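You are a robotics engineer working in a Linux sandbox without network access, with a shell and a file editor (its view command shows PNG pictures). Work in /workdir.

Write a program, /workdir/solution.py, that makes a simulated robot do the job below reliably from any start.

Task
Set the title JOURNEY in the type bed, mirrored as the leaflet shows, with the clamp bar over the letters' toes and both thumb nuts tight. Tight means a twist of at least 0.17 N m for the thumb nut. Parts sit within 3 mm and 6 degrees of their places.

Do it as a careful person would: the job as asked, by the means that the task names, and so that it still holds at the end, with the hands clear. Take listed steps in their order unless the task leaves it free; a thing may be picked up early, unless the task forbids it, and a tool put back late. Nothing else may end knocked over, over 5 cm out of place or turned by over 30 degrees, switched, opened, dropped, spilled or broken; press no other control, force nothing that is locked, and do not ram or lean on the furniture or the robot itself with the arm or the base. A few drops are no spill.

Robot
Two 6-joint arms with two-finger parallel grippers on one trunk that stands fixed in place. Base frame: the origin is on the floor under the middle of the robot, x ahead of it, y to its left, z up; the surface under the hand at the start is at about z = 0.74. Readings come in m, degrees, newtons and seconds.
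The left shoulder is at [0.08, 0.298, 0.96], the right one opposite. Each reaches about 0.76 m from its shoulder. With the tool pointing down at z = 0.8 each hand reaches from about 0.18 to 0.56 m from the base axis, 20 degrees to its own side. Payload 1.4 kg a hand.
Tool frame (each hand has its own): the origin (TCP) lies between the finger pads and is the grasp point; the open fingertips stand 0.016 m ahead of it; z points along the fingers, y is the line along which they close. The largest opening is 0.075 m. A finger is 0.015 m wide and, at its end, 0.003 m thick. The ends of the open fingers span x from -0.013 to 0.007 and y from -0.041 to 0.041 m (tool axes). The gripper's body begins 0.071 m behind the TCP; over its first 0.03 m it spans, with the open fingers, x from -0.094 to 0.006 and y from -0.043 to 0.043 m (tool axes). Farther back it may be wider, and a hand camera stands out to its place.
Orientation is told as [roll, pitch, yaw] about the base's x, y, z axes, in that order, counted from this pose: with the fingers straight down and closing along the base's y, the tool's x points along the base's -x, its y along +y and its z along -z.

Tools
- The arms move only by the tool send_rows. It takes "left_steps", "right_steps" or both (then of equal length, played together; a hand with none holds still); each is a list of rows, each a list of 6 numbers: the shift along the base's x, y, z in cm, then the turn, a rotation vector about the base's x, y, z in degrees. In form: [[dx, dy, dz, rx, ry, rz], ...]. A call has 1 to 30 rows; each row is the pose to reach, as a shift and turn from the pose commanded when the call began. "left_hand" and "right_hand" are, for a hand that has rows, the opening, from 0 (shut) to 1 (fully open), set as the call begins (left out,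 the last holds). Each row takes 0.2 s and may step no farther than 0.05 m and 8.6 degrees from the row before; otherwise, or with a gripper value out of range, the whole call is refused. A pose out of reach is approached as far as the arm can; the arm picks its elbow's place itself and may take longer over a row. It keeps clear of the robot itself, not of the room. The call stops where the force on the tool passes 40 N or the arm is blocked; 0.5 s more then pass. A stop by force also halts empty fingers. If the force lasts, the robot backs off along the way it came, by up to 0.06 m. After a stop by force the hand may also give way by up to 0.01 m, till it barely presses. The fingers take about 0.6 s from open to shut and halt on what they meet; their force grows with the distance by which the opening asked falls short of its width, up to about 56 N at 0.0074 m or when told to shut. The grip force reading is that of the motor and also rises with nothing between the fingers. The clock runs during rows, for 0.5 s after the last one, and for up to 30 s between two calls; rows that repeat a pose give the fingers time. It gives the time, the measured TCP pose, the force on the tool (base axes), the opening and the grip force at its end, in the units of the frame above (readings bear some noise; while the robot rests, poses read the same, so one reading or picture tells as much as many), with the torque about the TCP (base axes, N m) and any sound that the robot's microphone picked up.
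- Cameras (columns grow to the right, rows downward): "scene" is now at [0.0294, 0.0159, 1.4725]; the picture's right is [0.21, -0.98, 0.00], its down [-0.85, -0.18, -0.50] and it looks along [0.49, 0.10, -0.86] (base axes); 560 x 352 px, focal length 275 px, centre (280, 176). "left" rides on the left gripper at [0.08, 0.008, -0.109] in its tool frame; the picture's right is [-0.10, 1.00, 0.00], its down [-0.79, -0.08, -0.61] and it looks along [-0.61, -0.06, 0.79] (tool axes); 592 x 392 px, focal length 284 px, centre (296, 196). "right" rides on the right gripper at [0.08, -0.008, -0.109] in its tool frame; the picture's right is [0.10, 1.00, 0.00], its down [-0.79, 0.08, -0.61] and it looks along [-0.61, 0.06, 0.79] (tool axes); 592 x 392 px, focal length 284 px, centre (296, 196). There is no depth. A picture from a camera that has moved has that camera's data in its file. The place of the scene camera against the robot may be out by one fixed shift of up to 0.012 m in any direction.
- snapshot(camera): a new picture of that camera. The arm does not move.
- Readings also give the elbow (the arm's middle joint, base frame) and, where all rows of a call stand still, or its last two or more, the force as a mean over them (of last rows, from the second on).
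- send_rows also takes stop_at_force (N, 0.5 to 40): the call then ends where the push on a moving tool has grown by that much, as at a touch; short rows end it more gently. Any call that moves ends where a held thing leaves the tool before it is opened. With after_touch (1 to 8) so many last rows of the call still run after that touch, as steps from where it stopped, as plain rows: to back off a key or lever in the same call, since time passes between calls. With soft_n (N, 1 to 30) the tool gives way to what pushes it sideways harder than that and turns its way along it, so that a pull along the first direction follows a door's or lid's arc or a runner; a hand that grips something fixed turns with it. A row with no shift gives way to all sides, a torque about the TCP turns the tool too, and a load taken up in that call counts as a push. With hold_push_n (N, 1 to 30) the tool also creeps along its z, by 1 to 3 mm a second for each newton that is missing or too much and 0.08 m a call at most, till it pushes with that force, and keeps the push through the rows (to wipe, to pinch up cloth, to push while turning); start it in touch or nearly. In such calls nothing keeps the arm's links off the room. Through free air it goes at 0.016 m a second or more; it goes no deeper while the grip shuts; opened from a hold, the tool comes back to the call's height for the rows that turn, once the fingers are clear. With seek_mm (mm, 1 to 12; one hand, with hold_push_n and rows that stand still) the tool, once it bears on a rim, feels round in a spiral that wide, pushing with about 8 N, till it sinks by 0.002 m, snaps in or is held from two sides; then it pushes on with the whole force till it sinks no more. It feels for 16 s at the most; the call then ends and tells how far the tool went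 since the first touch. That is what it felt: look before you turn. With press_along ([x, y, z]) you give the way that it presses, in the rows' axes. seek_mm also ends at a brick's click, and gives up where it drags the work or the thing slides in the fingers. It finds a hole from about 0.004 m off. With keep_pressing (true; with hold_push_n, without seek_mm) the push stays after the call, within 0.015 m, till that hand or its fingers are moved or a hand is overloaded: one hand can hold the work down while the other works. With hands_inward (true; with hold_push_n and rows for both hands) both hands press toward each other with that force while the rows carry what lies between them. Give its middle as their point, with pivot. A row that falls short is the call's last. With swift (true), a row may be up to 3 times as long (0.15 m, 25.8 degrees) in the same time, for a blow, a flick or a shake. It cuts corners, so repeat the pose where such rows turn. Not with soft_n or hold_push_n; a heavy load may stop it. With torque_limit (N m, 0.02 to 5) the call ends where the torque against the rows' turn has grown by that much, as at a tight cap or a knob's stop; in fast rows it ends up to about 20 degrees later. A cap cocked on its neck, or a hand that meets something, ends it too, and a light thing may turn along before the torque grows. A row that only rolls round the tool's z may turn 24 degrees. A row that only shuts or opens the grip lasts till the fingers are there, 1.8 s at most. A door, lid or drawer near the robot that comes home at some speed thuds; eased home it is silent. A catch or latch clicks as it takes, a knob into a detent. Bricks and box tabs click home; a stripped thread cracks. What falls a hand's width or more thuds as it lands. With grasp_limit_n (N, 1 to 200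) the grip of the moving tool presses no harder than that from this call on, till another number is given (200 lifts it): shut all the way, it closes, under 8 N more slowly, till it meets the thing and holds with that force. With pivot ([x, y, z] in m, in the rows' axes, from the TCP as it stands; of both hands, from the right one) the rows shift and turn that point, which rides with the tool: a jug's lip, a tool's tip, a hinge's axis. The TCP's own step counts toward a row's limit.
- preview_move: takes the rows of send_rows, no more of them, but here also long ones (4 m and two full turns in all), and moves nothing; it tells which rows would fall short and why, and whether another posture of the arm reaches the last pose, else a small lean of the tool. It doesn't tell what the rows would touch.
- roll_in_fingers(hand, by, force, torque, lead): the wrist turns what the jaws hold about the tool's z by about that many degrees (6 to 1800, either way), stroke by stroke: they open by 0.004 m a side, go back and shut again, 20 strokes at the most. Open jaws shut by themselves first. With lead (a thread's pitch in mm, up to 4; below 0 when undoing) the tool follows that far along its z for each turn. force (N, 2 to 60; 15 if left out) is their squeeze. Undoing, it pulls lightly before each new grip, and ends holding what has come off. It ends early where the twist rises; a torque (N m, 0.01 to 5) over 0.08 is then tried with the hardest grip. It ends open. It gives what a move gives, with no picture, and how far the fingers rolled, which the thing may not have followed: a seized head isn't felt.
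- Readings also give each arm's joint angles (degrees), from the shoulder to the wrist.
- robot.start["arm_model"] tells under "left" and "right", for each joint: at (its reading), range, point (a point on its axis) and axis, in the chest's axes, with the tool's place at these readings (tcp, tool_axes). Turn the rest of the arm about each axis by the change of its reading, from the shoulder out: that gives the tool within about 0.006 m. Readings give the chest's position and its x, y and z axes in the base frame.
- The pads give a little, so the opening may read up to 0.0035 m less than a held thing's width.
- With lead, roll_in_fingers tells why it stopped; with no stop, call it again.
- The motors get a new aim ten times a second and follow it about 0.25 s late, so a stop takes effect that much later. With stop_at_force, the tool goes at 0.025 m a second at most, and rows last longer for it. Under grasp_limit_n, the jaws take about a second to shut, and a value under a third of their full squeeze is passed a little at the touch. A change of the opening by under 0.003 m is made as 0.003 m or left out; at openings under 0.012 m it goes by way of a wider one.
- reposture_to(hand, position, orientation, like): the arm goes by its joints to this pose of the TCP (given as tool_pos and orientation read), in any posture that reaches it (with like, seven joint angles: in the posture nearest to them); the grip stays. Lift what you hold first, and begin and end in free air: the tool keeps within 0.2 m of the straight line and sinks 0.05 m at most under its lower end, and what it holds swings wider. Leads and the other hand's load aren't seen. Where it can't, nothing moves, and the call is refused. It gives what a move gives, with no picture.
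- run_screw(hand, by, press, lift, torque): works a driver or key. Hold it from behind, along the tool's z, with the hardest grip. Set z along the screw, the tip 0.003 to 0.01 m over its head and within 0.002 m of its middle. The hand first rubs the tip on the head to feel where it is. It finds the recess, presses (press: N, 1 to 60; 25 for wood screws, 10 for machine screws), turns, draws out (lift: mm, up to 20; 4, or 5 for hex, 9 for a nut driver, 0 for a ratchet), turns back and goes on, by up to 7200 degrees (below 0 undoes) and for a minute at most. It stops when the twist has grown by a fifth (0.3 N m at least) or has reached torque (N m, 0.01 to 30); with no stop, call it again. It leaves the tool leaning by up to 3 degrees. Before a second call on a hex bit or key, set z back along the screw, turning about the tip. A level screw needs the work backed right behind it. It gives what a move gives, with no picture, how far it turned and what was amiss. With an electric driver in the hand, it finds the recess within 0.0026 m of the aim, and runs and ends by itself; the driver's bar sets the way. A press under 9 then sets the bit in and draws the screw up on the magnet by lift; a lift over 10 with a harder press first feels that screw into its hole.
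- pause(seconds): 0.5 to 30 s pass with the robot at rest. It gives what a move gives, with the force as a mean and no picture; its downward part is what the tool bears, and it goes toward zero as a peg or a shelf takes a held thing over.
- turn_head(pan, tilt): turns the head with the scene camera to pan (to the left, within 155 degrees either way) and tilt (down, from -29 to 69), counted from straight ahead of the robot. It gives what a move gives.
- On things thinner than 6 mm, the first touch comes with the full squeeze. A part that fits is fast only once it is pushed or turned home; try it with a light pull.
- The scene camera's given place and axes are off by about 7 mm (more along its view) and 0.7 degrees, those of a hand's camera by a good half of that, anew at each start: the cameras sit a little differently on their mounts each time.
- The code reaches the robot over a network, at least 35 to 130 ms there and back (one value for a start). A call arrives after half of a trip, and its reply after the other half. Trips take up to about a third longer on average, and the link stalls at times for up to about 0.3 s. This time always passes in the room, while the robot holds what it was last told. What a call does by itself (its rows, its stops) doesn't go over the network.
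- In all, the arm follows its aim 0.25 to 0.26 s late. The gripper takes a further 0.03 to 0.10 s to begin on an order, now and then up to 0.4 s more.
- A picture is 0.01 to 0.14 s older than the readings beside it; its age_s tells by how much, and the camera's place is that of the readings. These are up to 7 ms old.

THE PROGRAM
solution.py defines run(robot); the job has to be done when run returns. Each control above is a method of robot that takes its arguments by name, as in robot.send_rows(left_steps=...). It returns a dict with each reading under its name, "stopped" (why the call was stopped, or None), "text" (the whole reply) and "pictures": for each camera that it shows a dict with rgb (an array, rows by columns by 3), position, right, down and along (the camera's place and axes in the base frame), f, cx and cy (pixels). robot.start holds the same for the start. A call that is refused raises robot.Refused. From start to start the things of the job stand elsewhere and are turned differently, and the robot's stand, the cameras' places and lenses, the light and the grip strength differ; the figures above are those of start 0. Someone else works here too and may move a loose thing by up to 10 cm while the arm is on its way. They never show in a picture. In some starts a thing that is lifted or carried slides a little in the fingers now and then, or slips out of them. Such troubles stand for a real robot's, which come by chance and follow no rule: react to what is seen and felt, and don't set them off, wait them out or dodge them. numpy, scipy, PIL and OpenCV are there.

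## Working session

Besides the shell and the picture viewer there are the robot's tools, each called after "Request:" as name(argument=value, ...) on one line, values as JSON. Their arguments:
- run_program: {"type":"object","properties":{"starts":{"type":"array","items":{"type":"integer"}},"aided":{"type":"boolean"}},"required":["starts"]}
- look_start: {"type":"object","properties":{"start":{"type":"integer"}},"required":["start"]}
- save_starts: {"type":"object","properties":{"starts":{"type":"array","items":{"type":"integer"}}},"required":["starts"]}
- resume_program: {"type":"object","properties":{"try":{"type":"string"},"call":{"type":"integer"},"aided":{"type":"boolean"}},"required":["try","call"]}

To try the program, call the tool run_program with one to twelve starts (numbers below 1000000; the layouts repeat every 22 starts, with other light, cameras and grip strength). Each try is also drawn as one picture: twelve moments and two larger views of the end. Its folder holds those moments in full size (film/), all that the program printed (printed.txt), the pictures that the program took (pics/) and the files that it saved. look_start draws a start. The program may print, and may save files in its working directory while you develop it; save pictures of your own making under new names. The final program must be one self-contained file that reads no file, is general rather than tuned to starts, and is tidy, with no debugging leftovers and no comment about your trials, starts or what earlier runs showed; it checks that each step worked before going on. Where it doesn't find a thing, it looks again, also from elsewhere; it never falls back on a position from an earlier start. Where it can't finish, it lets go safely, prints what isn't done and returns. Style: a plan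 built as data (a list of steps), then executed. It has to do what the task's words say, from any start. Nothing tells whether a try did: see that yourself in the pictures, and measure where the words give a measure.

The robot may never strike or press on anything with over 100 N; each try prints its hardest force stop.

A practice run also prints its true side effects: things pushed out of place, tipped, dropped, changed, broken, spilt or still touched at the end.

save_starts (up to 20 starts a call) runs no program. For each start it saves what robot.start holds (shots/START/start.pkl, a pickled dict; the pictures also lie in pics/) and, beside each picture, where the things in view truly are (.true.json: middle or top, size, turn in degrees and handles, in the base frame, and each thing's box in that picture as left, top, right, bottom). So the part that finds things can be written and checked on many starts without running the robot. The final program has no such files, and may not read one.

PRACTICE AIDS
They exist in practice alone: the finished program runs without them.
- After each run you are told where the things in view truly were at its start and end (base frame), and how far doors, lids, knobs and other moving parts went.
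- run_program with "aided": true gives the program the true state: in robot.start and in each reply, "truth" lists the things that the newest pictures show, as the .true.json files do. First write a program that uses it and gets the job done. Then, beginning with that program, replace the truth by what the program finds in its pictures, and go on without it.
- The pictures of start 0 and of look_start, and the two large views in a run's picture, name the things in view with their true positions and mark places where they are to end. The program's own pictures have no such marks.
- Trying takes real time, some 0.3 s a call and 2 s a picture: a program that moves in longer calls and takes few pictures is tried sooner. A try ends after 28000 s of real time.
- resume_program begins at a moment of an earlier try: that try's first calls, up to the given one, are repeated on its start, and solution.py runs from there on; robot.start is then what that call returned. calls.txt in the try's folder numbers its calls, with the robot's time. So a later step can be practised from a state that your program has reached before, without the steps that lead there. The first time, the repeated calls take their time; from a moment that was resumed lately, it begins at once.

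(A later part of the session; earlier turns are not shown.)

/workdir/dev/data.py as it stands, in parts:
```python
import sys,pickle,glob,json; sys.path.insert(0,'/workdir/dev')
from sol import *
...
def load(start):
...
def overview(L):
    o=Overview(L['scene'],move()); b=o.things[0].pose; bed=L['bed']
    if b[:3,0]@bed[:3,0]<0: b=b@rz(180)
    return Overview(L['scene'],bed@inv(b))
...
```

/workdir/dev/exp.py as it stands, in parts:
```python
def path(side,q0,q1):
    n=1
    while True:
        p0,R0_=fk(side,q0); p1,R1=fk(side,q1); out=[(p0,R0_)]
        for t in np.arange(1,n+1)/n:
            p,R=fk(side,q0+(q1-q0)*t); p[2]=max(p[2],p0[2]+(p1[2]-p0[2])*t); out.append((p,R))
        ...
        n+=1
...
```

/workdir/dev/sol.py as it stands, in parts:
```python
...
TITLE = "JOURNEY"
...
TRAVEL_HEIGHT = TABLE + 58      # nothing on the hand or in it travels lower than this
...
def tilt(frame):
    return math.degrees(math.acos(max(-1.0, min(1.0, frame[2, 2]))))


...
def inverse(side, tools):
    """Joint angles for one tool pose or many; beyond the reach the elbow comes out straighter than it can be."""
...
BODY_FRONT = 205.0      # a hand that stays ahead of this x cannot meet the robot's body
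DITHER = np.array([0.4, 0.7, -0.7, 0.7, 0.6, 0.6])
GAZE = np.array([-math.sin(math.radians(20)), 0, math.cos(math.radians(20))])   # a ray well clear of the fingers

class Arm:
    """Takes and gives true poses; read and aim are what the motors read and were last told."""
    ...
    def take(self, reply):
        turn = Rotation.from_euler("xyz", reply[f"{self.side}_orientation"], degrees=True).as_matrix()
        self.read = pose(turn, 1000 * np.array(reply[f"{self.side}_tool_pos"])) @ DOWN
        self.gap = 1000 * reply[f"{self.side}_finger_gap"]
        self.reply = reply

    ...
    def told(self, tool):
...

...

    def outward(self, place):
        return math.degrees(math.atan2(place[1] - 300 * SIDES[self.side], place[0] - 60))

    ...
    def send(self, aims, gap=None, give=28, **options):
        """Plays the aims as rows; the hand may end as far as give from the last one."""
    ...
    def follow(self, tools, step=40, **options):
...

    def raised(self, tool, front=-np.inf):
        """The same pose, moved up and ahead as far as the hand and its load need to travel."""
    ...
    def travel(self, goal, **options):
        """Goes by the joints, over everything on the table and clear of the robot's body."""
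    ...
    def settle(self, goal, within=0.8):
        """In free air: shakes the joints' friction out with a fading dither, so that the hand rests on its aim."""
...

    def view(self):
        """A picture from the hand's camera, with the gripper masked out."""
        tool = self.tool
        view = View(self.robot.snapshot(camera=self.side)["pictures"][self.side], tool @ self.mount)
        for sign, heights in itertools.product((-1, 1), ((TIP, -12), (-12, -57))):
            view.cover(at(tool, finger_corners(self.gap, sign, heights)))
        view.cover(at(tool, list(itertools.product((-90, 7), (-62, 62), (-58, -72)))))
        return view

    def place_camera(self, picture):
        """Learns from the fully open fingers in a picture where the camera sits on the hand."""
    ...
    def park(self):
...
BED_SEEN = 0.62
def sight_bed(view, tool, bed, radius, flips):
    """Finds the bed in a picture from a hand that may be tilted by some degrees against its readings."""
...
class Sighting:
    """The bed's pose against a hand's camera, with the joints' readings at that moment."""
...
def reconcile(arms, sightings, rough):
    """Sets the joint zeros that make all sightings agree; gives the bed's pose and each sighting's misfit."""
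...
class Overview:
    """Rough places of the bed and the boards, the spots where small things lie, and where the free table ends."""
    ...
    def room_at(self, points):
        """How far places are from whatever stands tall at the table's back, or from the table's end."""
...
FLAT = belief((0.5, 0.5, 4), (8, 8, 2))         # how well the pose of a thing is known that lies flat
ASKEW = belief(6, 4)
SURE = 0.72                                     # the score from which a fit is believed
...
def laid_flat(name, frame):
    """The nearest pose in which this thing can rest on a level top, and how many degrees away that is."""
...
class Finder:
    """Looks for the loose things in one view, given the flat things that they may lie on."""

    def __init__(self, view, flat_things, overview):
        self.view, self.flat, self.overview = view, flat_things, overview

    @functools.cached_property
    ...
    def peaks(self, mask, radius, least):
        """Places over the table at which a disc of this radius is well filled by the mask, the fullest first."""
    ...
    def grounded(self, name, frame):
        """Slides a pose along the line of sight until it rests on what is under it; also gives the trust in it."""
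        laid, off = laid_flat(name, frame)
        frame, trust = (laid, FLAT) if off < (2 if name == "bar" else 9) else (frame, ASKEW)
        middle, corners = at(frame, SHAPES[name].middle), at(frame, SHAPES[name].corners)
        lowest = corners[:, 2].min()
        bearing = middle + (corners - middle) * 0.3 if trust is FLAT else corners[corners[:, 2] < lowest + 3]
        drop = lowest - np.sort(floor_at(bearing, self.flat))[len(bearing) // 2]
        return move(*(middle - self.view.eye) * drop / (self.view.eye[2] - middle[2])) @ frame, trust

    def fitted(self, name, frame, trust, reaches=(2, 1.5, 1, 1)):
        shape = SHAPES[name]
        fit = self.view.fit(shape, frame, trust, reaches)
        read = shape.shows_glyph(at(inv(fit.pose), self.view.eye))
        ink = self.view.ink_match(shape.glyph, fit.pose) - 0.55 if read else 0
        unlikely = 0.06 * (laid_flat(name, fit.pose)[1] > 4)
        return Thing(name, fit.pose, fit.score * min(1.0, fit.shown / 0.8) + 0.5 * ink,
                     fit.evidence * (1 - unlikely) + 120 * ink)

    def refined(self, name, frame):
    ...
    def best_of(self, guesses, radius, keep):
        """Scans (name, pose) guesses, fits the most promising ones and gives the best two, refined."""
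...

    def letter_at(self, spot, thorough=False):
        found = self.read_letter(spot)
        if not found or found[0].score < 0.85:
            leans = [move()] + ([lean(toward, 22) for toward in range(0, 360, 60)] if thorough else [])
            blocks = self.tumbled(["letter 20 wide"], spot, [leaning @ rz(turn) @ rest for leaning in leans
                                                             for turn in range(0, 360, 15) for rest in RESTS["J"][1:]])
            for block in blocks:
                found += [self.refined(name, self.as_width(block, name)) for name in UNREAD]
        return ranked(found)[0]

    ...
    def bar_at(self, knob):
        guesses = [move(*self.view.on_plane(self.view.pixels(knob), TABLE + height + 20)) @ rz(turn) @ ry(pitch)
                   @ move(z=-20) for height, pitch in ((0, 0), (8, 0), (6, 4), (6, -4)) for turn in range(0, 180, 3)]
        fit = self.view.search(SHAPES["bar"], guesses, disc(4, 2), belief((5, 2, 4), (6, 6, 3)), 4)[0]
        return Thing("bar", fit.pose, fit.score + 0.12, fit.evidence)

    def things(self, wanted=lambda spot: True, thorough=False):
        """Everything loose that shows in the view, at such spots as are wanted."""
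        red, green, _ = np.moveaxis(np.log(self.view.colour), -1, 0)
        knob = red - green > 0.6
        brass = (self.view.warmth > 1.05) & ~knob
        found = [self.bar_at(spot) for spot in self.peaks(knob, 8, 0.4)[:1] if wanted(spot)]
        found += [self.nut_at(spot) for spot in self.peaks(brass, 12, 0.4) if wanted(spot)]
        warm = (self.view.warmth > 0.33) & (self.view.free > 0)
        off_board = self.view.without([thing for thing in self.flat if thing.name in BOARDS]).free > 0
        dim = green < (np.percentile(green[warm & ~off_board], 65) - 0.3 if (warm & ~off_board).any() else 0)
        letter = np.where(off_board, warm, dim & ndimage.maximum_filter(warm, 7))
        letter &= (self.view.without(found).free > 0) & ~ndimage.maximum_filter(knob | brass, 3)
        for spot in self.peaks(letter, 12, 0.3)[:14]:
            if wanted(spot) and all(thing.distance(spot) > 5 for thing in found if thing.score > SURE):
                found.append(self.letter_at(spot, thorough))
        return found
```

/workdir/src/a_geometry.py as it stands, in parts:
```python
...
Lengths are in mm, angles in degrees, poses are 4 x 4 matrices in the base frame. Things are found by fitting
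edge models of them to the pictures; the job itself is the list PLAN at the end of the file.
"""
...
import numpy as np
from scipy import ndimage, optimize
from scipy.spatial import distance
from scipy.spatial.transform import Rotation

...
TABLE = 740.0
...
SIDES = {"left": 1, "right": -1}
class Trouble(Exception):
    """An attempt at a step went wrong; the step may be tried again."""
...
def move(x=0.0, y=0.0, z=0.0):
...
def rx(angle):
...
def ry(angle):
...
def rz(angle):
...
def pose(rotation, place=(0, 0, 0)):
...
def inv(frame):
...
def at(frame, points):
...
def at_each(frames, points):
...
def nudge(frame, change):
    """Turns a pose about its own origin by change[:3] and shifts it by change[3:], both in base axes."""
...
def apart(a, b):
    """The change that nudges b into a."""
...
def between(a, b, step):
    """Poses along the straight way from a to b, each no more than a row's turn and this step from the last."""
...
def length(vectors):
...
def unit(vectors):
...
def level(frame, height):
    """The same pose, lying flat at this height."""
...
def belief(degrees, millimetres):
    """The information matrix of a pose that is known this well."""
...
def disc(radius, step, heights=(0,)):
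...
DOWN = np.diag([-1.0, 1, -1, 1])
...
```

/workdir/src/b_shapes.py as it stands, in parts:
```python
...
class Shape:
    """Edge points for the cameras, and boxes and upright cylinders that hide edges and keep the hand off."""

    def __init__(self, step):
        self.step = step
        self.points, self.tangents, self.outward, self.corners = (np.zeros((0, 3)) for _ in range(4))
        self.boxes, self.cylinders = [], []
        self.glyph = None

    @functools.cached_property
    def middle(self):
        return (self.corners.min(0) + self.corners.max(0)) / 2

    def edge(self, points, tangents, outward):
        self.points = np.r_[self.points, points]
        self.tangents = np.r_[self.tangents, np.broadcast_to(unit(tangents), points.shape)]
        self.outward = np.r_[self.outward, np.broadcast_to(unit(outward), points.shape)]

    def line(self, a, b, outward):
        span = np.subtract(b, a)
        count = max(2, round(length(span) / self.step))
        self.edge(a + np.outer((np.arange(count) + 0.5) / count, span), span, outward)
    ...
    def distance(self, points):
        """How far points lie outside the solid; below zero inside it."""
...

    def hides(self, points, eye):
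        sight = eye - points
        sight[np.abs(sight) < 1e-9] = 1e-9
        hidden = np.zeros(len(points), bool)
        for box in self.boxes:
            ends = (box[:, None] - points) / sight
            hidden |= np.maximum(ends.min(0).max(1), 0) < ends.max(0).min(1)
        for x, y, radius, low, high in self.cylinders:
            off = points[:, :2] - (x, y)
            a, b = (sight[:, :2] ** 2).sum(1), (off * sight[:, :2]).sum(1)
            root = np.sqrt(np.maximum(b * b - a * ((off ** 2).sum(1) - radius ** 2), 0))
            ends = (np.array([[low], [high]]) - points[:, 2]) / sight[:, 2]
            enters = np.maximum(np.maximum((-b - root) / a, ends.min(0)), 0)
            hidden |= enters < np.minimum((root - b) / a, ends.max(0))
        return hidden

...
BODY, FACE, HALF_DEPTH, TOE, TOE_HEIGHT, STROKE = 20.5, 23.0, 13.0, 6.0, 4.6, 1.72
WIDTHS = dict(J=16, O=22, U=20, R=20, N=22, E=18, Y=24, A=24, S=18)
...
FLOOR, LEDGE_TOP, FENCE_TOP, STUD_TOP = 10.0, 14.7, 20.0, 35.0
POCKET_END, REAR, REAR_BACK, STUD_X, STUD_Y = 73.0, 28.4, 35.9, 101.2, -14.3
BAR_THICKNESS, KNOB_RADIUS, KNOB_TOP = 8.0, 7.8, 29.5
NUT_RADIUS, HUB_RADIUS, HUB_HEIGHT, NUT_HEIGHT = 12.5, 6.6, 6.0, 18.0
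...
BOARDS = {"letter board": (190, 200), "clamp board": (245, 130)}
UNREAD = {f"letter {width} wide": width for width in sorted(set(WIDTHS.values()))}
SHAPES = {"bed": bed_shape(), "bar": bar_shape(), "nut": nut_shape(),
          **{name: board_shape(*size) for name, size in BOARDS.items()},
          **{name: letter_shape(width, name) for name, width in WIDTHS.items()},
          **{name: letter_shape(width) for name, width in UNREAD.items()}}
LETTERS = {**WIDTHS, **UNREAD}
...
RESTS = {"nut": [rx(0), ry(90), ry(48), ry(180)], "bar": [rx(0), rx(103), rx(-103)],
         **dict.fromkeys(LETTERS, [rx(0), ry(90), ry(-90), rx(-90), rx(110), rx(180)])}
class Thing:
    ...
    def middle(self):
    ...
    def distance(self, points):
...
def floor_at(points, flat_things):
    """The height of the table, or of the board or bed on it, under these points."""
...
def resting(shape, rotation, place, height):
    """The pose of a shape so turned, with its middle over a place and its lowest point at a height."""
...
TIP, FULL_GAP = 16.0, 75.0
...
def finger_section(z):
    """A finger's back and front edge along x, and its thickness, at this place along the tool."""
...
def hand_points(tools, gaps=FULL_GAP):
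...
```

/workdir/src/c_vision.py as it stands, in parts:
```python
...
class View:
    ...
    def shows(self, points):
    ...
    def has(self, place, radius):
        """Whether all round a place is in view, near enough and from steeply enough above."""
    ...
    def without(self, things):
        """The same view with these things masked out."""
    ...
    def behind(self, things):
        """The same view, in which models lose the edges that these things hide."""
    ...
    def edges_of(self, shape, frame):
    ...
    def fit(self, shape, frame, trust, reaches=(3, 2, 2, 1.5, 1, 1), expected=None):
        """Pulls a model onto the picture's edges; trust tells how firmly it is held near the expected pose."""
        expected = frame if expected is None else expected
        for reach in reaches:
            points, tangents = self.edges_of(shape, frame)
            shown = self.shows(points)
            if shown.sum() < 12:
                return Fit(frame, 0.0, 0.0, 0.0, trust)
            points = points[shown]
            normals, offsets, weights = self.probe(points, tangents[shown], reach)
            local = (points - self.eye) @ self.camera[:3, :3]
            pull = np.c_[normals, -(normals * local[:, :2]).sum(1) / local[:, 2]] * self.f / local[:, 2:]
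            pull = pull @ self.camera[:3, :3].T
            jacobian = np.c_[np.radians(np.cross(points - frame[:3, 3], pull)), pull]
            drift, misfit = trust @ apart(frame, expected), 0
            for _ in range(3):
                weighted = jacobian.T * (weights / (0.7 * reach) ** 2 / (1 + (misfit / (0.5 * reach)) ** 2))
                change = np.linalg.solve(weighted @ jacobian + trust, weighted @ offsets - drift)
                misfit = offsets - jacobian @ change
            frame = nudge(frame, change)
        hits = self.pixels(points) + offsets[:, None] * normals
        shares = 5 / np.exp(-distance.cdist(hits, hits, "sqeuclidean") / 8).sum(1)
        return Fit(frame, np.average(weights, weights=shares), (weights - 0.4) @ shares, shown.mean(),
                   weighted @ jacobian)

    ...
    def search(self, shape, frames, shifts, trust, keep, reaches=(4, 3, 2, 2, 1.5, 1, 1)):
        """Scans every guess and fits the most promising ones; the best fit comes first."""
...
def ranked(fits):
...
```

```bash
cd /workdir && python3 - <<'E'
def sub(path, old, new, count=1):
    s=open(path).read(); assert old in s,(path,old); open(path,'w').write(s.replace(old,new,count))
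f='src/g_finding.py'
sub(f,'''    def __init__(self, view, flat_things, overview):
        self.view, self.flat, self.overview = view, flat_things, overview
''','''    def __init__(self, view, flat_things, overview, thorough=False):
        self.view, self.flat, self.overview, self.thorough = view, flat_things, overview, thorough
''')
sub(f,'''        frame, trust = (laid, FLAT) if off < (2 if name == "bar" else 9) else (frame, ASKEW)
        middle, corners''','''        middle, corners = at(frame, SHAPES[name].middle), at(frame, SHAPES[name].corners)
        may_lean = self.thorough or np.ptp(floor_at(middle + (corners - middle) * 1.2, self.flat)) > 0
        frame, trust = (frame, ASKEW) if may_lean and off > (2 if name == "bar" else 9) else (laid, FLAT)
        middle, corners''')
sub(f,'''        return Thing(name, fit.pose, fit.score * min(1.0, fit.shown / 0.8) + 0.5 * ink,
                     fit.evidence * (1 - unlikely) + 120 * ink)''','''        score = fit.score + 0.12 if name == "bar" else fit.score * min(1.0, fit.shown / 0.8) + 0.5 * ink
        return Thing(name, fit.pose, score, fit.evidence * (1 - unlikely) + 120 * ink)''')
sub(f,'def letter_at(self, spot, thorough=False):','def letter_at(self, spot):')
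sub(f,'if thorough else [])','if self.thorough else [])')
sub(f,'''        fit = self.view.search(SHAPES["bar"], guesses, disc(4, 2), belief((5, 2, 4), (6, 6, 3)), 4)[0]
        return Thing("bar", fit.pose, fit.score + 0.12, fit.evidence)

    def things(self, wanted=lambda spot: True, thorough=False):
        """Everything loose that shows in the view, at such spots as are wanted."""''','''        return self.refined("bar", self.view.search(SHAPES["bar"], guesses, disc(4, 2), ASKEW, 4)[0].pose)

    def again(self, thing, others):
        """A known thing, looked for close to where it was."""
        finder = Finder(self.view.behind(others), self.flat, self.overview, self.thorough)
        return finder.best_of([(thing.name, thing.pose)], 7.5, 1)[0]

    def things(self, known):
        """Everything loose that shows in the view, apart from the known things."""''')
s=open(f).read()
s=s[:s.index('        found = [self.bar_at(spot) for spot')]+'''        warm = (self.view.warmth > 0.33) & (self.view.free > 0)
        off_board = self.view.without([thing for thing in self.flat if thing.name in BOARDS]).free > 0
        dim = green < (np.percentile(green[warm & ~off_board], 65) - 0.3 if (warm & ~off_board).any() else 0)
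        letter = np.where(off_board, warm, dim & ndimage.maximum_filter(warm, 7))
        letter &= ~ndimage.maximum_filter(knob | brass, 3)
        found = []
        for mask, radius, least, most, thing_at in ((knob, 8, 0.4, 1, self.bar_at), (brass, 12, 0.4, 4, self.nut_at),
                                                    (letter, 12, 0.3, 14, self.letter_at)):
            for spot in self.peaks(mask & (self.view.without(known + found).free > 0), radius, least)[:most]:
                if all(thing.distance(spot) > 5 for thing in found if thing.score > SURE):
                    found.append(thing_at(spot))
        return found

'''
open(f,'w').write(s)

d='src/d_arm.py'
s=open(d).read()
s=s.replace('''    def outward(self, place):''','''    def strain(self, tools):
        """What it costs to work at these poses: little near the vertical with room to spare, inf out of reach."""
        slack = np.minimum(self.slack(tools), self.slack(move(z=45) @ tools))
        fine = (slack > 0) & (tools[..., 2, 2] < -0.55)
        front = at_each(tools[fine], OUTERMOST)[..., 0].min(-1) - BODY_FRONT
        costs = np.full(slack.shape, np.inf)
        costs[fine] = (np.maximum(0, 1 - slack[fine] / 20) ** 2 * 4 + 3 * (1 + tools[fine][:, 2, 2])
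                       + np.where(front > -12, np.maximum(0, -front) / 4, np.inf))
        return costs

    def outward(self, place):''')
s=s.replace('''    def view(self):''','''    def reach(self, goal, within=1.0, tries=3, step=6, **options):
        """Goes straight to a pose nearby, aiming past it by as much as the soft joints lag."""
        for _ in range(tries):
            miss = apart(self.told(goal), self.read)
            if length(miss[3:]) > within:
                self.shift(miss, step, **options)

    def shift(self, change, step=6, **options):
        aims = between(self.aim, nudge(self.aim, change), step)
        self.send(aims + aims[-1:], **options)

    def shut(self, width):
        self.send([self.aim] * 3, gap=0, grasp_limit_n=GRIP_FORCE)
        if not width - 4.5 < self.gap < width + 2.5:
            raise Trouble(f"the {self.side} fingers shut to {self.gap:.0f} mm on something {width:.0f} mm wide")

    def let_go(self):
        """Opens the fingers a little, and draws them back along their length."""
        self.load = None
        self.send([self.aim] * 3, gap=self.gap + OPENING, give=np.inf)
        self.follow([self.tool @ move(z=-STANDOFF)], 15)

    def view(self):''')
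s=s.replace('''GAZE = np''','''GRIP_FORCE = 25
OPENING = 11.0          # how much wider than a thing the fingers open
STANDOFF = 45.0         # from this far back the hand's camera has a thing in full view
OUTERMOST = hand_points(move())[spatial.ConvexHull(hand_points(move())).vertices]
GAZE = np''')
open(d,'w').write(s)
sub('src/a_geometry.py','from scipy import ndimage, optimize\nfrom scipy.spatial import distance\n','from scipy import ndimage, optimize, spatial\n')
sub('src/c_vision.py','distance.cdist','spatial.distance.cdist')
E
cat > src/h_bench.py <<'E'

# ---------------------------------------------------------------- what is known about the table

DOUBTFUL = 0.55


def arm_for(name):
    return "left" if name in LETTERS else "right"


def same_place(a, b):
    return min(a.distance(b.middle), b.distance(a.middle)) < 2


class Bench:
    """The robot's arms and the things on the table, kept up to date from the pictures."""

    def __init__(self, robot):
        self.robot = robot
        self.arms = {side: Arm(robot, side) for side in SIDES}
        self.overview, self.scene_error = None, move()
        self.bed, self.bed_home, self.boards = None, None, []
        self.loose = []         # things lying about
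        self.parts = {}         # what has been set on the bed, in the bed's frame
        self.lost = []          # places from which things have gone

    @property
    def flat(self):
        return [self.bed] + self.boards

    @property
    def mounted(self):
        return [Thing(part.name, self.bed.pose @ part.pose) for part in self.parts.values()]

    def use(self, side):
        """One arm, with the other out of its way."""
        for arm in self.arms.values():
            if arm.side != side:
                arm.park()
        return self.arms.get(side)

    def scene_picture(self):
        self.use(None)
        self.robot.turn_head(pan=0, tilt=54)
        return self.robot.snapshot(camera="scene")["pictures"]["scene"]

    def clearance(self, points, without=None):
        """For each set of points: how near it comes to the table or anything on it."""
        nearest = points[..., 2] - TABLE
        low = nearest < 50
        for thing in self.flat + self.mounted + [thing for thing in self.loose if thing is not without]:
            near = low & (np.abs(points[..., :2] - thing.middle[:2]).max(-1) < thing.shape.radius + 25)
            nearest[near] = np.minimum(nearest[near], thing.distance(points[near]))
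        return nearest.min(-1)

    def crowding(self, points):
        """What it costs to come this near to the leaflet and the box, which lean or end lower down."""
        room = self.overview.room_at(points) + 0.3 * (points[..., 2] - TABLE)
        return np.maximum(0, 20 - room.min(-1)) / 6

    def strain(self, arm, tools, gaps, without=None):
        """What it costs to have the hand at these poses, among the things; inf where it can't be."""
        costs = arm.strain(tools)
        gaps, open_to_choice = np.broadcast_to(gaps, costs.shape), np.argwhere(np.isfinite(costs))
        for batch in np.array_split(open_to_choice, 1 + len(open_to_choice) // 2000):
            batch = tuple(batch.T)
            points = hand_points(tools[batch], gaps[batch])
            clear = self.clearance(points, without)
            costs[batch] += np.where(clear > 1, np.maximum(0, 1 - clear / 6) ** 2 * 4, np.inf) + self.crowding(points)
        return costs

    def free_place(self, arm, thing):
        """A place on the bare table with room to turn this thing over."""
        places = np.array(list(itertools.product(range(260, 480, 12), range(-60, 500, 12), [TABLE + 4])))
        places[:, 1] *= SIDES[arm.side]
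        room = np.min([other.distance(places) for other in self.flat + self.loose if other is not thing]
                      + [self.overview.room_at(places)], 0)
        handy = length(places - (340, 170 * SIDES[arm.side], TABLE))
        return places[(np.minimum(room, 40 + thing.shape.radius) - 0.15 * handy).argmax()]

    def see_boards(self, view):
        for board in self.boards:
            if view.shows(view.edges_of(board.shape, board.pose)[0]).mean() > 0.2:
                guesses = [board.pose @ rz(turn + quarter) for turn in (-2, 0, 2) for quarter in (0, 90)]
                fit = view.search(board.shape, guesses, disc(24, 2), belief((0.5, 0.5, 1.5), (6, 6, 2)), 3)[0]
                if fit.score > 0.45 and fit.evidence > 0.8 * board.evidence:
                    board.pose, board.evidence = level(fit.pose, TABLE), fit.evidence

    def see_bed(self, view, arm, radius=9, turns=(-2, 0, 2)):
        """Brings the bed's pose up to date if it shows within this distance and these turns of where it was."""
        screens = [Thing(arm.load.name, arm.tool @ arm.load.pose)] if arm.load else []
        guesses = [level(self.bed.pose, TABLE) @ rz(turn) for turn in turns]
        trust = belief((0.15, 0.15, 2), (5, 5, 1))
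        for shifts, reaches in ((disc(radius, 3), (4, 3, 2, 2)), (disc(2, 1), (2, 1.5, 1, 1))):
            hidden = view.behind(screens + [Thing(part.name, guesses[0] @ part.pose) for part in self.parts.values()])
            fit = hidden.search(self.bed.shape, guesses, shifts, trust, 4, reaches)[0]
            guesses = [level(fit.pose, fit.pose[2, 3])]
        if fit.score > BED_SEEN:
            self.bed.pose = fit.pose
        return fit.score > BED_SEEN

    def find_bed(self, arm):
        """Looks for the bed all round the place where it was, from one viewpoint after another."""
        been = []
        for _ in range(4):
            tools = self.viewpoints(arm, [self.bed.middle], 260)
            crosswise = np.abs(tools[:, :3, 1] @ self.bed.pose[:3, 0]) - tools[:, 2, 2]
            been.append(tools[(crosswise - sum(length(tools[:, :3, 3] - tool[:3, 3]) < 50 for tool in been)).argmax()])
            arm.travel(been[-1])
            view = arm.view()
            if self.see_bed(view, arm, 24, range(-12, 13, 3)) or self.see_bed(view, arm, 120, range(0, 360, 3)):
                return view
        raise Trouble("the type bed is not to be seen")

    def see_load(self, view, arm):
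        """Finds out how the held thing sits in the fingers; it can only have slid or turned along the pads."""
        tool, shape = arm.tool, arm.load.shape
        axes = np.kron(np.eye(2), tool[:3, :3])
        trust = axes @ belief((0.5, 6, 0.5), (4, 0.5, 4)) @ axes.T
        if arm.load.name not in LETTERS:
            trust = axes @ belief((0.5, 6, 3), (4, 0.5, 4)) @ axes.T
        guesses = [tool @ ry(turn) @ arm.load.pose for turn in (0, -8, 8, -16, 16)]
        fit = view.search(shape, guesses, disc(9, 1)[:, (0, 2, 1)] @ tool[:3, :3].T, trust, 4, (3, 2, 2, 1.5, 1, 1))[0]
        if fit.score < DOUBTFUL:
            raise Trouble(f"the {arm.load.name} doesn't sit in the fingers as it should")
        arm.load.pose = inv(tool) @ fit.pose

    def look(self, arm, focus=None, thorough=False):
        """Takes a picture and brings the loose things in it up to date, the one in focus in any case."""
        view = arm.view()
        self.see_boards(view)
        finder = Finder(view, self.flat, self.overview, thorough)
        due = [thing for thing in self.loose if thing is focus or view.has(thing.middle, 16)]
        rivals = [finder.again(thing, self.mounted + [other for other in self.loose if other is not thing])
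                  for thing in due]
        for rival in rivals:
            rival.evidence *= 1.04
        fresh = []
        for thing in ranked(rivals + finder.things(self.mounted)):
            if thing.score > DOUBTFUL and not any(same_place(thing, other) for other in fresh):
                fresh.append(thing)
        kept = []
        for old in self.loose:
            new = [thing for thing in fresh if same_place(thing, old)]
            if not new and old in due:
                self.lost += [old.middle] * (old.score > SURE)
            elif old is not focus and all(thing.score < min(SURE, old.score) for thing in new):
                kept.append(old)
        self.loose = kept + [thing for thing in fresh if not any(same_place(thing, old) for old in kept)]
        return view

    def viewpoints(self, arm, targets, distance):
        tools = np.concatenate([arm.viewpoints(target, distance) for target in targets])
        tools = tools[self.crowding(hand_points(tools)) == 0]
        if not len(tools):
            raise Trouble(f"the {arm.side} camera can't be brought to look there")
        return tools

    def survey(self, arm, spots, enough=lambda: False, thorough=False):
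        """Looks at all these spots, with as few pictures as will do."""
        while len(spots) and not enough():
            first = spots[length(spots - spots.mean(0)).argmax()]
            inward = unit(spots.mean(0) - first)
            try:
                tools = self.viewpoints(arm, [first + inward * step for step in (0, 30, 60)], 225)
            except Trouble:
                spots = spots[length(spots - first) > 1]
                continue
            cameras = tools @ arm.mount
            sights = spots - cameras[:, None, :3, 3]
            x, y, z = np.moveaxis(sights @ cameras[:, :3, :3], -1, 0)
            seen = (np.abs(x) < 0.75 * z) & (y > -0.55 * z) & (y < -0.2 * z) & (length(sights) < 290)
            worth = (1 + len(spots) * (length(spots - first) < 1)) * unit(sights)[..., 2] ** 2
            arm.travel(tools[(seen * worth).sum(1).argmax()], gap=FULL_GAP)
            view = self.look(arm, thorough=thorough)
            spots = spots[[length(spot - first) > 1 and not view.has(spot, 24) for spot in spots]]

    def known(self, name):
        """The loose thing most surely of this name; or a letter of about its width that hasn't shown its face."""
        def fitness(thing):
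            if thing.name in UNREAD and name in WIDTHS:
                return SURE + (thing.score - 1.2) / 10 - abs(UNREAD[thing.name] - WIDTHS[name]) / 200
            return thing.score * (thing.name == name)
        return max((thing for thing in self.loose if fitness(thing) > 0.62), key=fitness, default=None)

    def find(self, arm, name):
        """Looks for a thing round the places where something went missing, then over the whole table."""
        def found():
            return self.known(name) is not None
        while self.lost and not found():
            place = self.lost.pop()
            for radius in (40, 120):
                self.survey(arm, disc(radius, 40) + (*place[:2], TABLE + 14), found, radius < 100)
        for thorough in (False, True):
            if not found():
                spots = Overview(self.scene_picture(), self.scene_error).spots
                self.survey(self.use(arm.side), spots[SIDES[arm.side] * spots[:, 1] > -160], found, thorough)
        if not found():
            raise Trouble(f"the {name} is not to be seen")
        return self.known(name)
E
cat > src/i_grips.py <<'E'

# ---------------------------------------------------------------- choosing grips

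REGRIP = 2.5        # what it costs to put a thing down and take it anew
PAD = np.array([(x, 0, z) for z in np.arange(TIP - 1, -6, -2) for back, front, _ in [finger_section(z)]
                for x in np.arange(front - 1, back, -2)])


class Grip(typing.NamedTuple):
    """Where the tool is in a thing's frame, and how wide the thing is there; the fields may be arrays of grips."""
    tool: np.ndarray
    width: np.ndarray
    cost: np.ndarray

    def pick(self, index):
        return Grip(*(field[index] for field in self))


def pinches(shape, lines, width, leans, asides, depths, least_area):
    """The grips that close along the y axes of these frames and leave enough of the pads on the shape."""
    tools = np.array([line @ ry(angle) @ DOWN @ move(aside, 0, depth - TIP)
                      for line in lines for angle in leans for aside in asides for depth in depths])
    area = 4 * np.min([(shape.distance(at_each(tools, PAD + (0, k * (width / 2 - 0.4), 0))) < 0).sum(1)
                       for k in (-1, 1)], 0)
    tools, area = tools[area >= least_area], area[area >= least_area]
    clear = shape.distance(hand_points(tools, width + 5)).min(1)
    costs = 2 * least_area / area + np.maximum(0, 2.3 - clear)
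    return Grip(tools, np.full(len(tools), float(width)), costs).pick(clear > 1.4)


@functools.cache
def grips_on(name):
    shape, all_round = SHAPES[name], range(0, 360, 10)
    if name == "bed":
        lines = [move(x, (REAR + REAR_BACK) / 2, FLOOR) @ rz(turn) for x in range(-56, 57, 14) for turn in (0, 180)]
        return pinches(shape, lines, REAR_BACK - REAR, range(-40, 41, 10), [0], (-3, -5, -7), 50)
    if name == "bar":
        lines = [move(z=19) @ rz(turn) for turn in range(0, 360, 15)]
        return pinches(shape, lines, 2 * KNOB_RADIUS, range(-40, 41, 10), (0, 2), (3, 6), 40)
    if name == "nut":
        lines = [move(z=(HUB_HEIGHT + NUT_HEIGHT) / 2) @ rz(turn) for turn in (0, 180)]
        return pinches(shape, lines, 2 * NUT_RADIUS, all_round, (0, 2), (3, 5, 7), 40)
    both = [pinches(shape, [move(z=BODY / 2) @ rz(turn), move(z=BODY / 2) @ rz(turn + 180)], width, all_round,
                    (-3, 0, 3, 6), (-5, -2.5, 0, 3), 70) for turn, width in ((0, 2 * HALF_DEPTH), (90, LETTERS[name]))]
    return Grip(*map(np.concatenate, zip(*both)))


def plan_grip(bench, arm, thing, goal_costs):
    """The pose by which to take a thing and the grip on it, and where to put it down if that grip won't do yet."""
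    grips = grips_on(thing.name)

    def costs_at(frames):
        return bench.strain(arm, np.array(frames)[..., None, :, :] @ grips.tool, grips.width + OPENING, thing)

    frames = [thing.pose @ rz(spin) for spin in (range(0, 180, 10) if thing.name == "nut" else [0])]
    pick_costs, onward, via = costs_at(frames) + grips.cost, goal_costs, None
    if thing.name in UNREAD or (pick_costs + goal_costs).min() > goal_costs.min() + grips.cost.min() + 1.5 * REGRIP:
        place = bench.free_place(arm, thing)
        slants = [move(), rx(14), rx(-14), ry(14), ry(-14)]
        drops = np.array([[resting(thing.shape, rz(turn) @ slant @ rest, place, TABLE) for slant in slants]
                          for turn in range(0, 360, 45) for rest in RESTS[thing.name][:4]])
        drop_costs = costs_at(drops) + np.minimum(np.arange(len(slants)), 1)[:, None]
        for _ in range(3):
            via = drop_costs + (drop_costs[:, 0] + grips.cost + onward).min(1)[:, None, None] + REGRIP
            onward = np.minimum(goal_costs, via.min((0, 1)))
        if thing.name in UNREAD:
            onward = via.min((0, 1))
    spin, best = np.unravel_index((pick_costs + onward).argmin(), pick_costs.shape)
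    if np.isinf(pick_costs[spin, best] + onward[best]):
        raise Trouble(f"the {arm.side} hand can't get at the {thing.name}")
    if onward[best] == goal_costs[best]:
        return frames[spin], grips.pick(best), None
    return frames[spin], grips.pick(best), drops.reshape(-1, 4, 4)[via[..., best].argmin()]
E
python3 - <<'E'
def sub(path, old, new, count=1):
    s=open(path).read(); assert old in s,(path,old); open(path,'w').write(s.replace(old,new,count))
sub('/workdir/src/b_shapes.py','''    def edge(self, points''','''    @functools.cached_property
    def radius(self):
        return length(self.corners - self.middle).max()

    def edge(self, points''')
E
./build.sh; cd dev; export OMP_NUM_THREADS=1 OPENBLAS_NUM_THREADS=1; python3 -c "
from sol import *
import time
print(OUTERMOST.shape,PAD.shape)
for n in ('bed','bar','nut','J','Y'):
    t=time.time(); g=grips_on(n); print(n,len(g.cost),g.cost.min(),np.median(g.cost),time.time()-t)
"
```

```text
(20, 3) (125, 3)
bed 222 0.8333333333333334 1.3157894736842106 0.13429474830627441
bar 850 0.9523809523809523 1.1111111111111112 0.08372020721435547
nut 432 1.0 1.1111111111111112 0.040808677673339844
J 1396 0.4268292682926829 0.8974358974358975 0.20663213729858398
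Y 1460 0.4268292682926829 0.8862179487179487 0.20306396484375
```

```bash
cd /workdir && cat > src/j_handling.py <<'E'

# ---------------------------------------------------------------- taking things and putting them down

def take(bench, arm, thing, frame, grip):
    """Takes a thing and lifts it; gives False if at a close look it lies otherwise than was thought."""
    arm.travel(frame @ grip.tool @ move(z=-STANDOFF), gap=grip.width + OPENING)
    bench.look(arm, thing)
    now = min((other for other in bench.loose if other.name == thing.name),
              key=lambda other: length(other.middle - thing.middle), default=None)
    if now is None:
        return False
    turned, seen = min(((length(apart(alike, frame)[:3]), alike) for alike in now.alike_poses()), key=lambda p: p[0])
    tool = seen @ grip.tool
    if turned > 12 or length(now.middle - thing.middle) > 12 or arm.slack(tool) < -2:
        return False
    arm.settle(tool @ move(z=-25))
    arm.reach(tool)
    bench.loose.remove(now)
    bench.lost.append(now.middle)
    arm.shut(grip.width)
    arm.load = Thing(thing.name, inv(grip.tool))
    arm.shift(np.r_[0, 0, 0, 0, 0, 36], 12)
    bench.see_load(arm.view(), arm)
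    bench.lost.pop()
    return True


def put_down(bench, arm, frame):
    name = arm.load.name
    tool = frame @ inv(arm.load.pose)
    arm.travel(move(z=20) @ tool)
    arm.reach(move(z=0.5) @ tool, 1.5)
    arm.let_go()
    bench.loose.append(Thing(name, laid_flat(name, frame)[0], SURE))


def fetch(bench, name, goals):
    """Takes a thing so that it can go to one of these poses in the bed, turning it on the table first if need be."""
    arm = bench.use(arm_for(name))

    def goal_costs(grips):
        tools = bench.bed.pose @ np.array(goals)[:, None] @ grips.tool
        costs = bench.strain(arm, tools, grips.width + OPENING) + bench.strain(arm, tools, grips.width - 3)
        return costs / 2 + unfitness(name, np.array(goals)[:, None] @ grips.tool, grips)

    for _ in range(10):
        thing = bench.find(arm, name)
        frame, grip, drop = plan_grip(bench, arm, thing, goal_costs(grips_on(thing.name)).min(0))
        if take(bench, arm, thing, frame, grip):
            if drop is None:
                return arm, goals[goal_costs(grip.pick(None)).argmin()]
            put_down(bench, arm, drop)
    raise Trouble(f"the {name} couldn't be taken the right way up")


def unfitness(name, tools, grips):
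    """What it costs to bring a part to its place with the tool at these poses in the bed's frame."""
    along, upright = np.abs(tools[..., 0, 1]), -tools[..., 2, 2]
    if name in LETTERS:
        return np.where(along < 0.1, 8 * (1 - upright), np.inf)
    if name == "bar":
        return 3 * (1 - along) + 8 * (1 - upright)
    return np.where((upright > 0.999) & (np.abs(grips.tool[..., 0, 3]) < 0.5), 1 - along, np.inf)


def hover(bench, arm, goal):
    """Brings the held part to a pose in the bed's frame, going by pictures that show them both."""
    arm.travel(bench.bed.pose @ goal @ inv(arm.load.pose))
    for _ in range(4):
        view = arm.view()
        bench.see_load(view, arm)
        if not bench.see_bed(view, arm):
            bench.find_bed(arm)
            arm.travel(bench.bed.pose @ goal @ inv(arm.load.pose))
            continue
        tool = bench.bed.pose @ goal @ inv(arm.load.pose)
        miss = apart(tool @ arm.load.pose, arm.tool @ arm.load.pose)
        arm.settle(tool)
        if length(miss[3:]) < 3 and length(miss[:3]) < 2:
            return
    raise Trouble(f"the {arm.load.name} couldn't be lined up with the bed")


def recover(bench):
    """After trouble: puts down what a hand still holds, and brings both hands up clear of the table."""
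    for arm in bench.arms.values():
        arm.rest()
        if arm.load and arm.gap > 8:
            arm.follow([arm.raised(arm.tool)], 15)
            name, frame = arm.load.name, arm.tool @ arm.load.pose
            place = bench.free_place(arm, arm.load)
            drops = np.array([resting(SHAPES[name], rz(turn) @ laid_flat(name, frame)[0], place, TABLE + 2)
                              for turn in range(0, 360, 15)])
            put_down(bench, arm, drops[bench.strain(arm, drops @ inv(arm.load.pose), FULL_GAP).argmin()])
        elif arm.load or arm.tool[2, 3] < TRAVEL_HEIGHT:
            bench.lost += [arm.tool[:3, 3]] * bool(arm.load)
            arm.let_go()
E
cat > src/k_steps.py <<'E'

# ---------------------------------------------------------------- the steps of the job

def get_bearings(bench):
    """Finds the bed and the boards, and learns each arm's errors by looking at the bed from many sides."""
    for arm in bench.arms.values():
        arm.place_camera(bench.robot.start["pictures"][arm.side])
    picture = bench.scene_picture()
    bench.overview = Overview(picture, move())
    if not bench.overview.things or bench.overview.things[0].name != "bed":
        raise Trouble("the type bed is not to be seen")
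    bench.bed, sightings = bench.overview.things[0], []
    rough = bench.bed.pose
    for side in SIDES:
        arm, been, seen = bench.use(side), [], 0
        while seen < 6:
            if len(been) - seen > 3:
                raise Trouble(f"the {side} camera doesn't find the type bed")
            tools = np.concatenate([bench.viewpoints(arm, [bench.bed.middle], distance) for distance in (220, 260)])
            joints = inverse(side, tools) * (1, 1, 1, 1, 1, 0.4)
            best = (np.min([length(joints - other) for other in been], 0) if been else
                    np.abs(tools[:, :3, 1] @ rough[:3, 0]) - tools[:, 2, 2]).argmax()
            been.append(joints[best])
            arm.travel(tools[best], gap=FULL_GAP)
            view = arm.view()
            fit = sight_bed(view, arm.tool, bench.bed.pose, 24 if seen else 60, (0,) if sightings else (0, 180))
            if fit.score > BED_SEEN:
                rough = rough @ rz(180 * (fit.pose[:3, 0] @ rough[:3, 0] < 0))
                seen += 1
                sightings.append(Sighting(arm, view, fit))
                arm.place_camera(view.picture)
                bench.bed.pose, misfits = reconcile(list(bench.arms.values()), sightings, rough)
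    if np.sort(misfits)[-3] > 6:
        raise Trouble("the sightings of the type bed don't agree")
    bench.bed_home, bench.scene_error = bench.bed.pose, bench.bed.pose @ inv(rough)
    bench.overview = Overview(picture, bench.scene_error)
    bench.boards = [thing for thing in bench.overview.things if thing.name in BOARDS]


def take_stock(bench):
    """Looks at everything that lies on either side of the bed."""
    spots = bench.overview.spots
    for side in ("right", "left"):
        bench.survey(bench.use(side), spots[SIDES[side] * (spots[:, 1] - bench.bed.middle[1]) > 0])


def slot(name):
    """A letter's place in the bed's frame, in the row that runs from right to left."""
    before = sum(WIDTHS[other] for other in TITLE[:TITLE.index(name)])
    return move(sum(map(WIDTHS.get, TITLE)) / 2 - before - WIDTHS[name] / 2, REAR - 1 - HALF_DEPTH, FLOOR)


def working_strain(bench, beds):
    """What it costs the arms to reach the row, the bar's knob and the studs with the bed at these poses."""
    def best(side, tools):
        return np.minimum(bench.arms[side].strain(beds[:, None] @ np.array(tools)).min(1), 50)

    total = sum(best("left", [slot(name) @ move(z=14) @ rz(turn) @ DOWN @ ry(-nod) @ move(z=-TIP)
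                              for turn in (0, 180) for nod in (0, 10, 20, 30)]) for name in "JRY") / 2
    for x, turn in itertools.product((-STUD_X, STUD_X), (0, 60, 120)):
        total += best("right", [move(x, STUD_Y, 46) @ rz(turn + half) @ DOWN for half in (0, 180)]) / 3
    return total


def sweeping_cost(bench, shifts):
    """What it costs to slide the bed by these shifts, for the things that it would meet."""
    rim = at(bench.bed.pose, bench.bed.shape.points[bench.bed.shape.points[:, 2] == 0][::2] + (0, 0, 8))
    swept = rim + (shifts[:, None] * np.linspace(0, 1, 13)[:, None])[:, :, None]
    costs = np.zeros(len(shifts))
    for thing in bench.boards + bench.loose:
        clear = thing.distance(swept).min(-1)
        costs += np.maximum(0, np.minimum(clear[:, 0], 10) - clear.min(1)) * (0.2 if thing.name in LETTERS else 0.6)
    return costs


def slide_bed(bench, shift, handle, grips):
    """Slides the bed over the table by one of these grips on a handle, given in the bed's frame."""
    def costs(arm):
        tools = bench.bed.pose @ handle @ grips.tool
        return (bench.strain(arm, tools, grips.width + OPENING) + grips.cost + arm.strain(move(*shift) @ tools)
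                + length(np.cross(unit(shift), tools[:, :3, 3] - bench.bed.middle)[:, 2:]) / 25)

    side = min(SIDES, key=lambda side: costs(bench.arms[side]).min())
    arm = bench.use(side)
    if np.isinf(costs(arm).min()):
        raise Trouble("neither hand can get a grip on the type bed")
    grip = grips.pick(costs(arm).argmin())
    arm.travel(bench.bed.pose @ handle @ grip.tool @ move(z=-STANDOFF), gap=grip.width + OPENING)
    if not bench.see_bed(arm.view(), arm):
        bench.find_bed(arm)
        raise Trouble("the type bed isn't where it was")
    tool = bench.bed.pose @ handle @ grip.tool
    arm.settle(tool @ move(z=-25))
    arm.reach(tool)
    arm.shut(grip.width, 200)
    start = arm.tool
    arm.reach(move(*shift) @ start, 5, 4, give=110)
    bench.bed.pose = level(arm.tool @ inv(start) @ bench.bed.pose, TABLE)
    arm.send(between(arm.aim, arm.read, 15), give=np.inf)
    arm.let_go()
    bench.find_bed(arm)


def bring_bed_near(bench):
    """Draws the bed to where both arms can work on it."""
    shifts = disc(240, 12)
    for _ in range(4):
        strains = working_strain(bench, np.array([move(*shift) @ bench.bed.pose for shift in shifts]))
        here = strains[length(shifts).argmin()]
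        fair = strains <= here
        costs = strains[fair] + sweeping_cost(bench, shifts[fair]) + length(shifts[fair]) / 100
        if here < costs.min() + 1:
            return
        slide_bed(bench, shifts[fair][costs.argmin()], move(), grips_on("bed"))


def room_for(bench, name):
    """Between which x a letter's middle can lie, given the fences and the letters already set."""
    edges = {other: part.pose[0, 3] + np.array([-0.5, 0.5]) * WIDTHS[other] for other, part in bench.parts.items()}
    before, after = TITLE.split(name)
    return (max([-POCKET_END] + [edges[other][1] for other in after if other in edges]) + WIDTHS[name] / 2,
            min([POCKET_END] + [edges[other][0] for other in before if other in edges]) - WIDTHS[name] / 2)


def see_part(bench, view, key):
    """How far a part on the bed is from where it was thought to be, and how sure that is."""
    part = bench.parts[key]
    others = [thing for other, thing in zip(bench.parts, bench.mounted) if other != key]
    fit = view.behind(others + [bench.bed]).search(part.shape, [bench.bed.pose @ part.pose], disc(4, 1),
                                                   belief(3, (3, 3, 1.5)), 1, (2, 2, 1.5, 1, 1))[0]
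    return inv(bench.bed.pose) @ fit.pose, fit.score


def set_letter(bench, name, toward):
    """Lowers a letter beside its place and snugs it into the corner, toward one end of the row or neither."""
    arm, goal = fetch(bench, name, [slot(name)])
    low, high = room_for(bench, name)
    roomy = toward and high - low > 6
    entry = {1: high - 3, -1: low + 3}[toward] if roomy else (low + high) / 2
    entry = move(entry - goal[0, 3], -1.5) @ goal
    corner = move(toward * 4, 3) @ goal if roomy else move(y=4.5) @ entry
    hover(bench, arm, move(z=29) @ entry)

    def tool_at(frame):
        return bench.bed.pose @ frame @ inv(arm.load.pose)

    arm.reach(tool_at(move(z=7.3) @ entry), 1.2)
    arm.shift(apart(tool_at(corner), tool_at(entry)), 2)
    for _ in range(3):
        above = (inv(bench.bed.pose) @ arm.tool @ arm.load.pose)[2, 3] - FLOOR
        if above > 0.5:
            arm.shift(np.r_[0, 0, 0, 0, 0, -1 - above], 3)
    held = inv(bench.bed.pose) @ arm.tool @ arm.load.pose
    if held[2, 3] > FLOOR + 3:
        raise Trouble(f"the {name} doesn't go down into the bed")
    arm.let_go()
    bench.parts[name] = Thing(name, move(held[0, 3] - goal[0, 3], 0.5) @ goal)
    view = arm.view()
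    bench.see_bed(view, arm)
    seen, score = see_part(bench, view, name)
    miss = apart(seen, goal)
    if score < DOUBTFUL or length(miss[:3]) > 6 or (np.abs(miss[3:]) > (4, 2.5, 2.5)).any():
        del bench.parts[name]
        bench.loose.append(Thing(name, bench.bed.pose @ seen, SURE))
        raise Trouble(f"the {name} doesn't sit in its place")
    bench.parts[name].pose = level(seen, FLOOR)


def clear_hands(bench):
    bench.use(None)


class Step(typing.NamedTuple):
    aim: str
    action: typing.Callable
    details: tuple = ()


PLAN = [
    Step("find the type bed", get_bearings),
    Step("find the parts", take_stock),
    Step("draw the bed within reach", bring_bed_near),
    *(Step(f"set the {name}", set_letter, (name, toward)) for name, toward in zip("JOURYEN", (1, 1, 1, 1, -1, -1, 0))),
    Step("take the hands away", clear_hands),
]
ATTEMPTS = 5


def carry_out(step, bench):
    for _ in range(ATTEMPTS):
        try:
            step.action(bench, *step.details)
            return True
        except (Trouble, bench.robot.Refused) as trouble:
            print(f"Trying to {step.aim}: {trouble}.")
            recover(bench)
    return False


def run(robot):
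    bench = Bench(robot)
    for number, step in enumerate(PLAN):
        if not carry_out(step, bench):
            print("Not done:", "; ".join(later.aim for later in PLAN[number:]))
            return
    print("Done.")
E
python3 - <<'E'
def sub(path, old, new, count=1):
    s=open(path).read(); assert old in s,(path,old); open(path,'w').write(s.replace(old,new,count))
sub('/workdir/src/b_shapes.py','''    def hides(self, points, eye):
        return self.shape.hides(at(inv''','''    def alike_poses(self):
        """All the poses in which the thing would look the same."""
        return [self.pose @ rz(spin) for spin in range(0, 360, {"nut": 10, "bar": 180}.get(self.name, 360))]

    def hides(self, points, eye):
        return self.shape.hides(at(inv''')
sub('/workdir/src/i_grips.py','''    frames = [thing.pose @ rz(spin) for spin in (range(0, 180, 10) if thing.name == "nut" else [0])]
''','''    frames = thing.alike_poses()
''')
sub('/workdir/src/d_arm.py','''    def shut(self, width):
        self.send([self.aim] * 3, gap=0, grasp_limit_n=GRIP_FORCE)''','''    def rest(self):
        self.take(self.robot.pause(seconds=0.5))

    def shut(self, width, force=GRIP_FORCE):
        self.send([self.aim] * 3, gap=0, grasp_limit_n=force)''')
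E
./build.sh; cat > /tmp/plan.py <<'E'
import sys,time; sys.path.insert(0,'/workdir/dev')
from data import *
import sol
class Fake:
    start={f'{s}_{k}':v for s in SIDES for k,v in (('orientation',[0,0,0]),('tool_pos',[.3,.3*SIDES[s],.9]),('finger_gap',.075))}
def bench_of(s):
    L=load(s); b=Bench(Fake()); b.overview=overview(L); b.bed=Thing('bed',L['bed']); b.bed_home=L['bed']; b.boards=[t for t in b.overview.things if t.name in BOARDS]
    for v in L['views']:
        class A:
            def view(self): return v
        b.look(A())
    return b
def job(s):
    try: b=bench_of(s)
    except Exception as e: print(s,e); raise
    b.robot=None
    for a in b.arms.values(): a.robot=None
    b.overview.view=None
    return s,b
if __name__=='__main__':
    import multiprocessing as mp
    R=dict(mp.Pool(2).map(job,[s for s in range(44,66) if s not in (45,56)]))
    pickle.dump(R,open('/tmp/benches.pkl','wb'))
    for s,b in R.items(): print(s,' '.join(f"{t.name.replace('letter ','').replace(' wide','')}:{t.score:.2f}/{tilt(t.pose):.0f}" for t in sorted(b.loose,key=lambda t:t.name)),'lost',len(b.lost))
E
export OMP_NUM_THREADS=1 OPENBLAS_NUM_THREADS=1; time python3 /tmp/plan.py
```

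```text
50 can't multiply sequence by non-int of type 'numpy.bool'
46 can't multiply sequence by non-int of type 'numpy.bool'
52 can't multiply sequence by non-int of type 'numpy.bool'
57 can't multiply sequence by non-int of type 'numpy.bool'
63 can't multiply sequence by non-int of type 'numpy.bool'multiprocessing.pool.RemoteTraceback: 
"""
Traceback (most recent call last):
  File "/tmp/plan.py", line 14, in job
    try: b=bench_of(s)
           ~~~~~~~~^^^
  File "/tmp/plan.py", line 11, in bench_of
    b.look(A())
    ~~~~~~^^^^^
  File "/workdir/dev/sol.py", line 1225, in look
    self.lost += [old.middle] * (old.score > SURE)
                 ~~~~~~~~~~~~~^~~~~~~~~~~~~~~~~~~~
TypeError: can't multiply sequence by non-int of type 'numpy.bool'
"""

The above exception was the direct cause of the following exception:

Traceback (most recent call last):
  File "/tmp/plan.py", line 22, in <module>
    R=dict(mp.Pool(2).map(job,[s for s in range(44,66) if s not in (45,56)]))
           ~~~~~~~~~~~~~~^^^^^^^^^^^^^^^^^^^^^^^^^^^^^^^^^^^^^^^^^^^^^^^^^^^
TypeError: can't multiply sequence by non-int of type 'numpy.bool'

real	1m43.300s
user	3m10.930s
sys	0m0.978s
```

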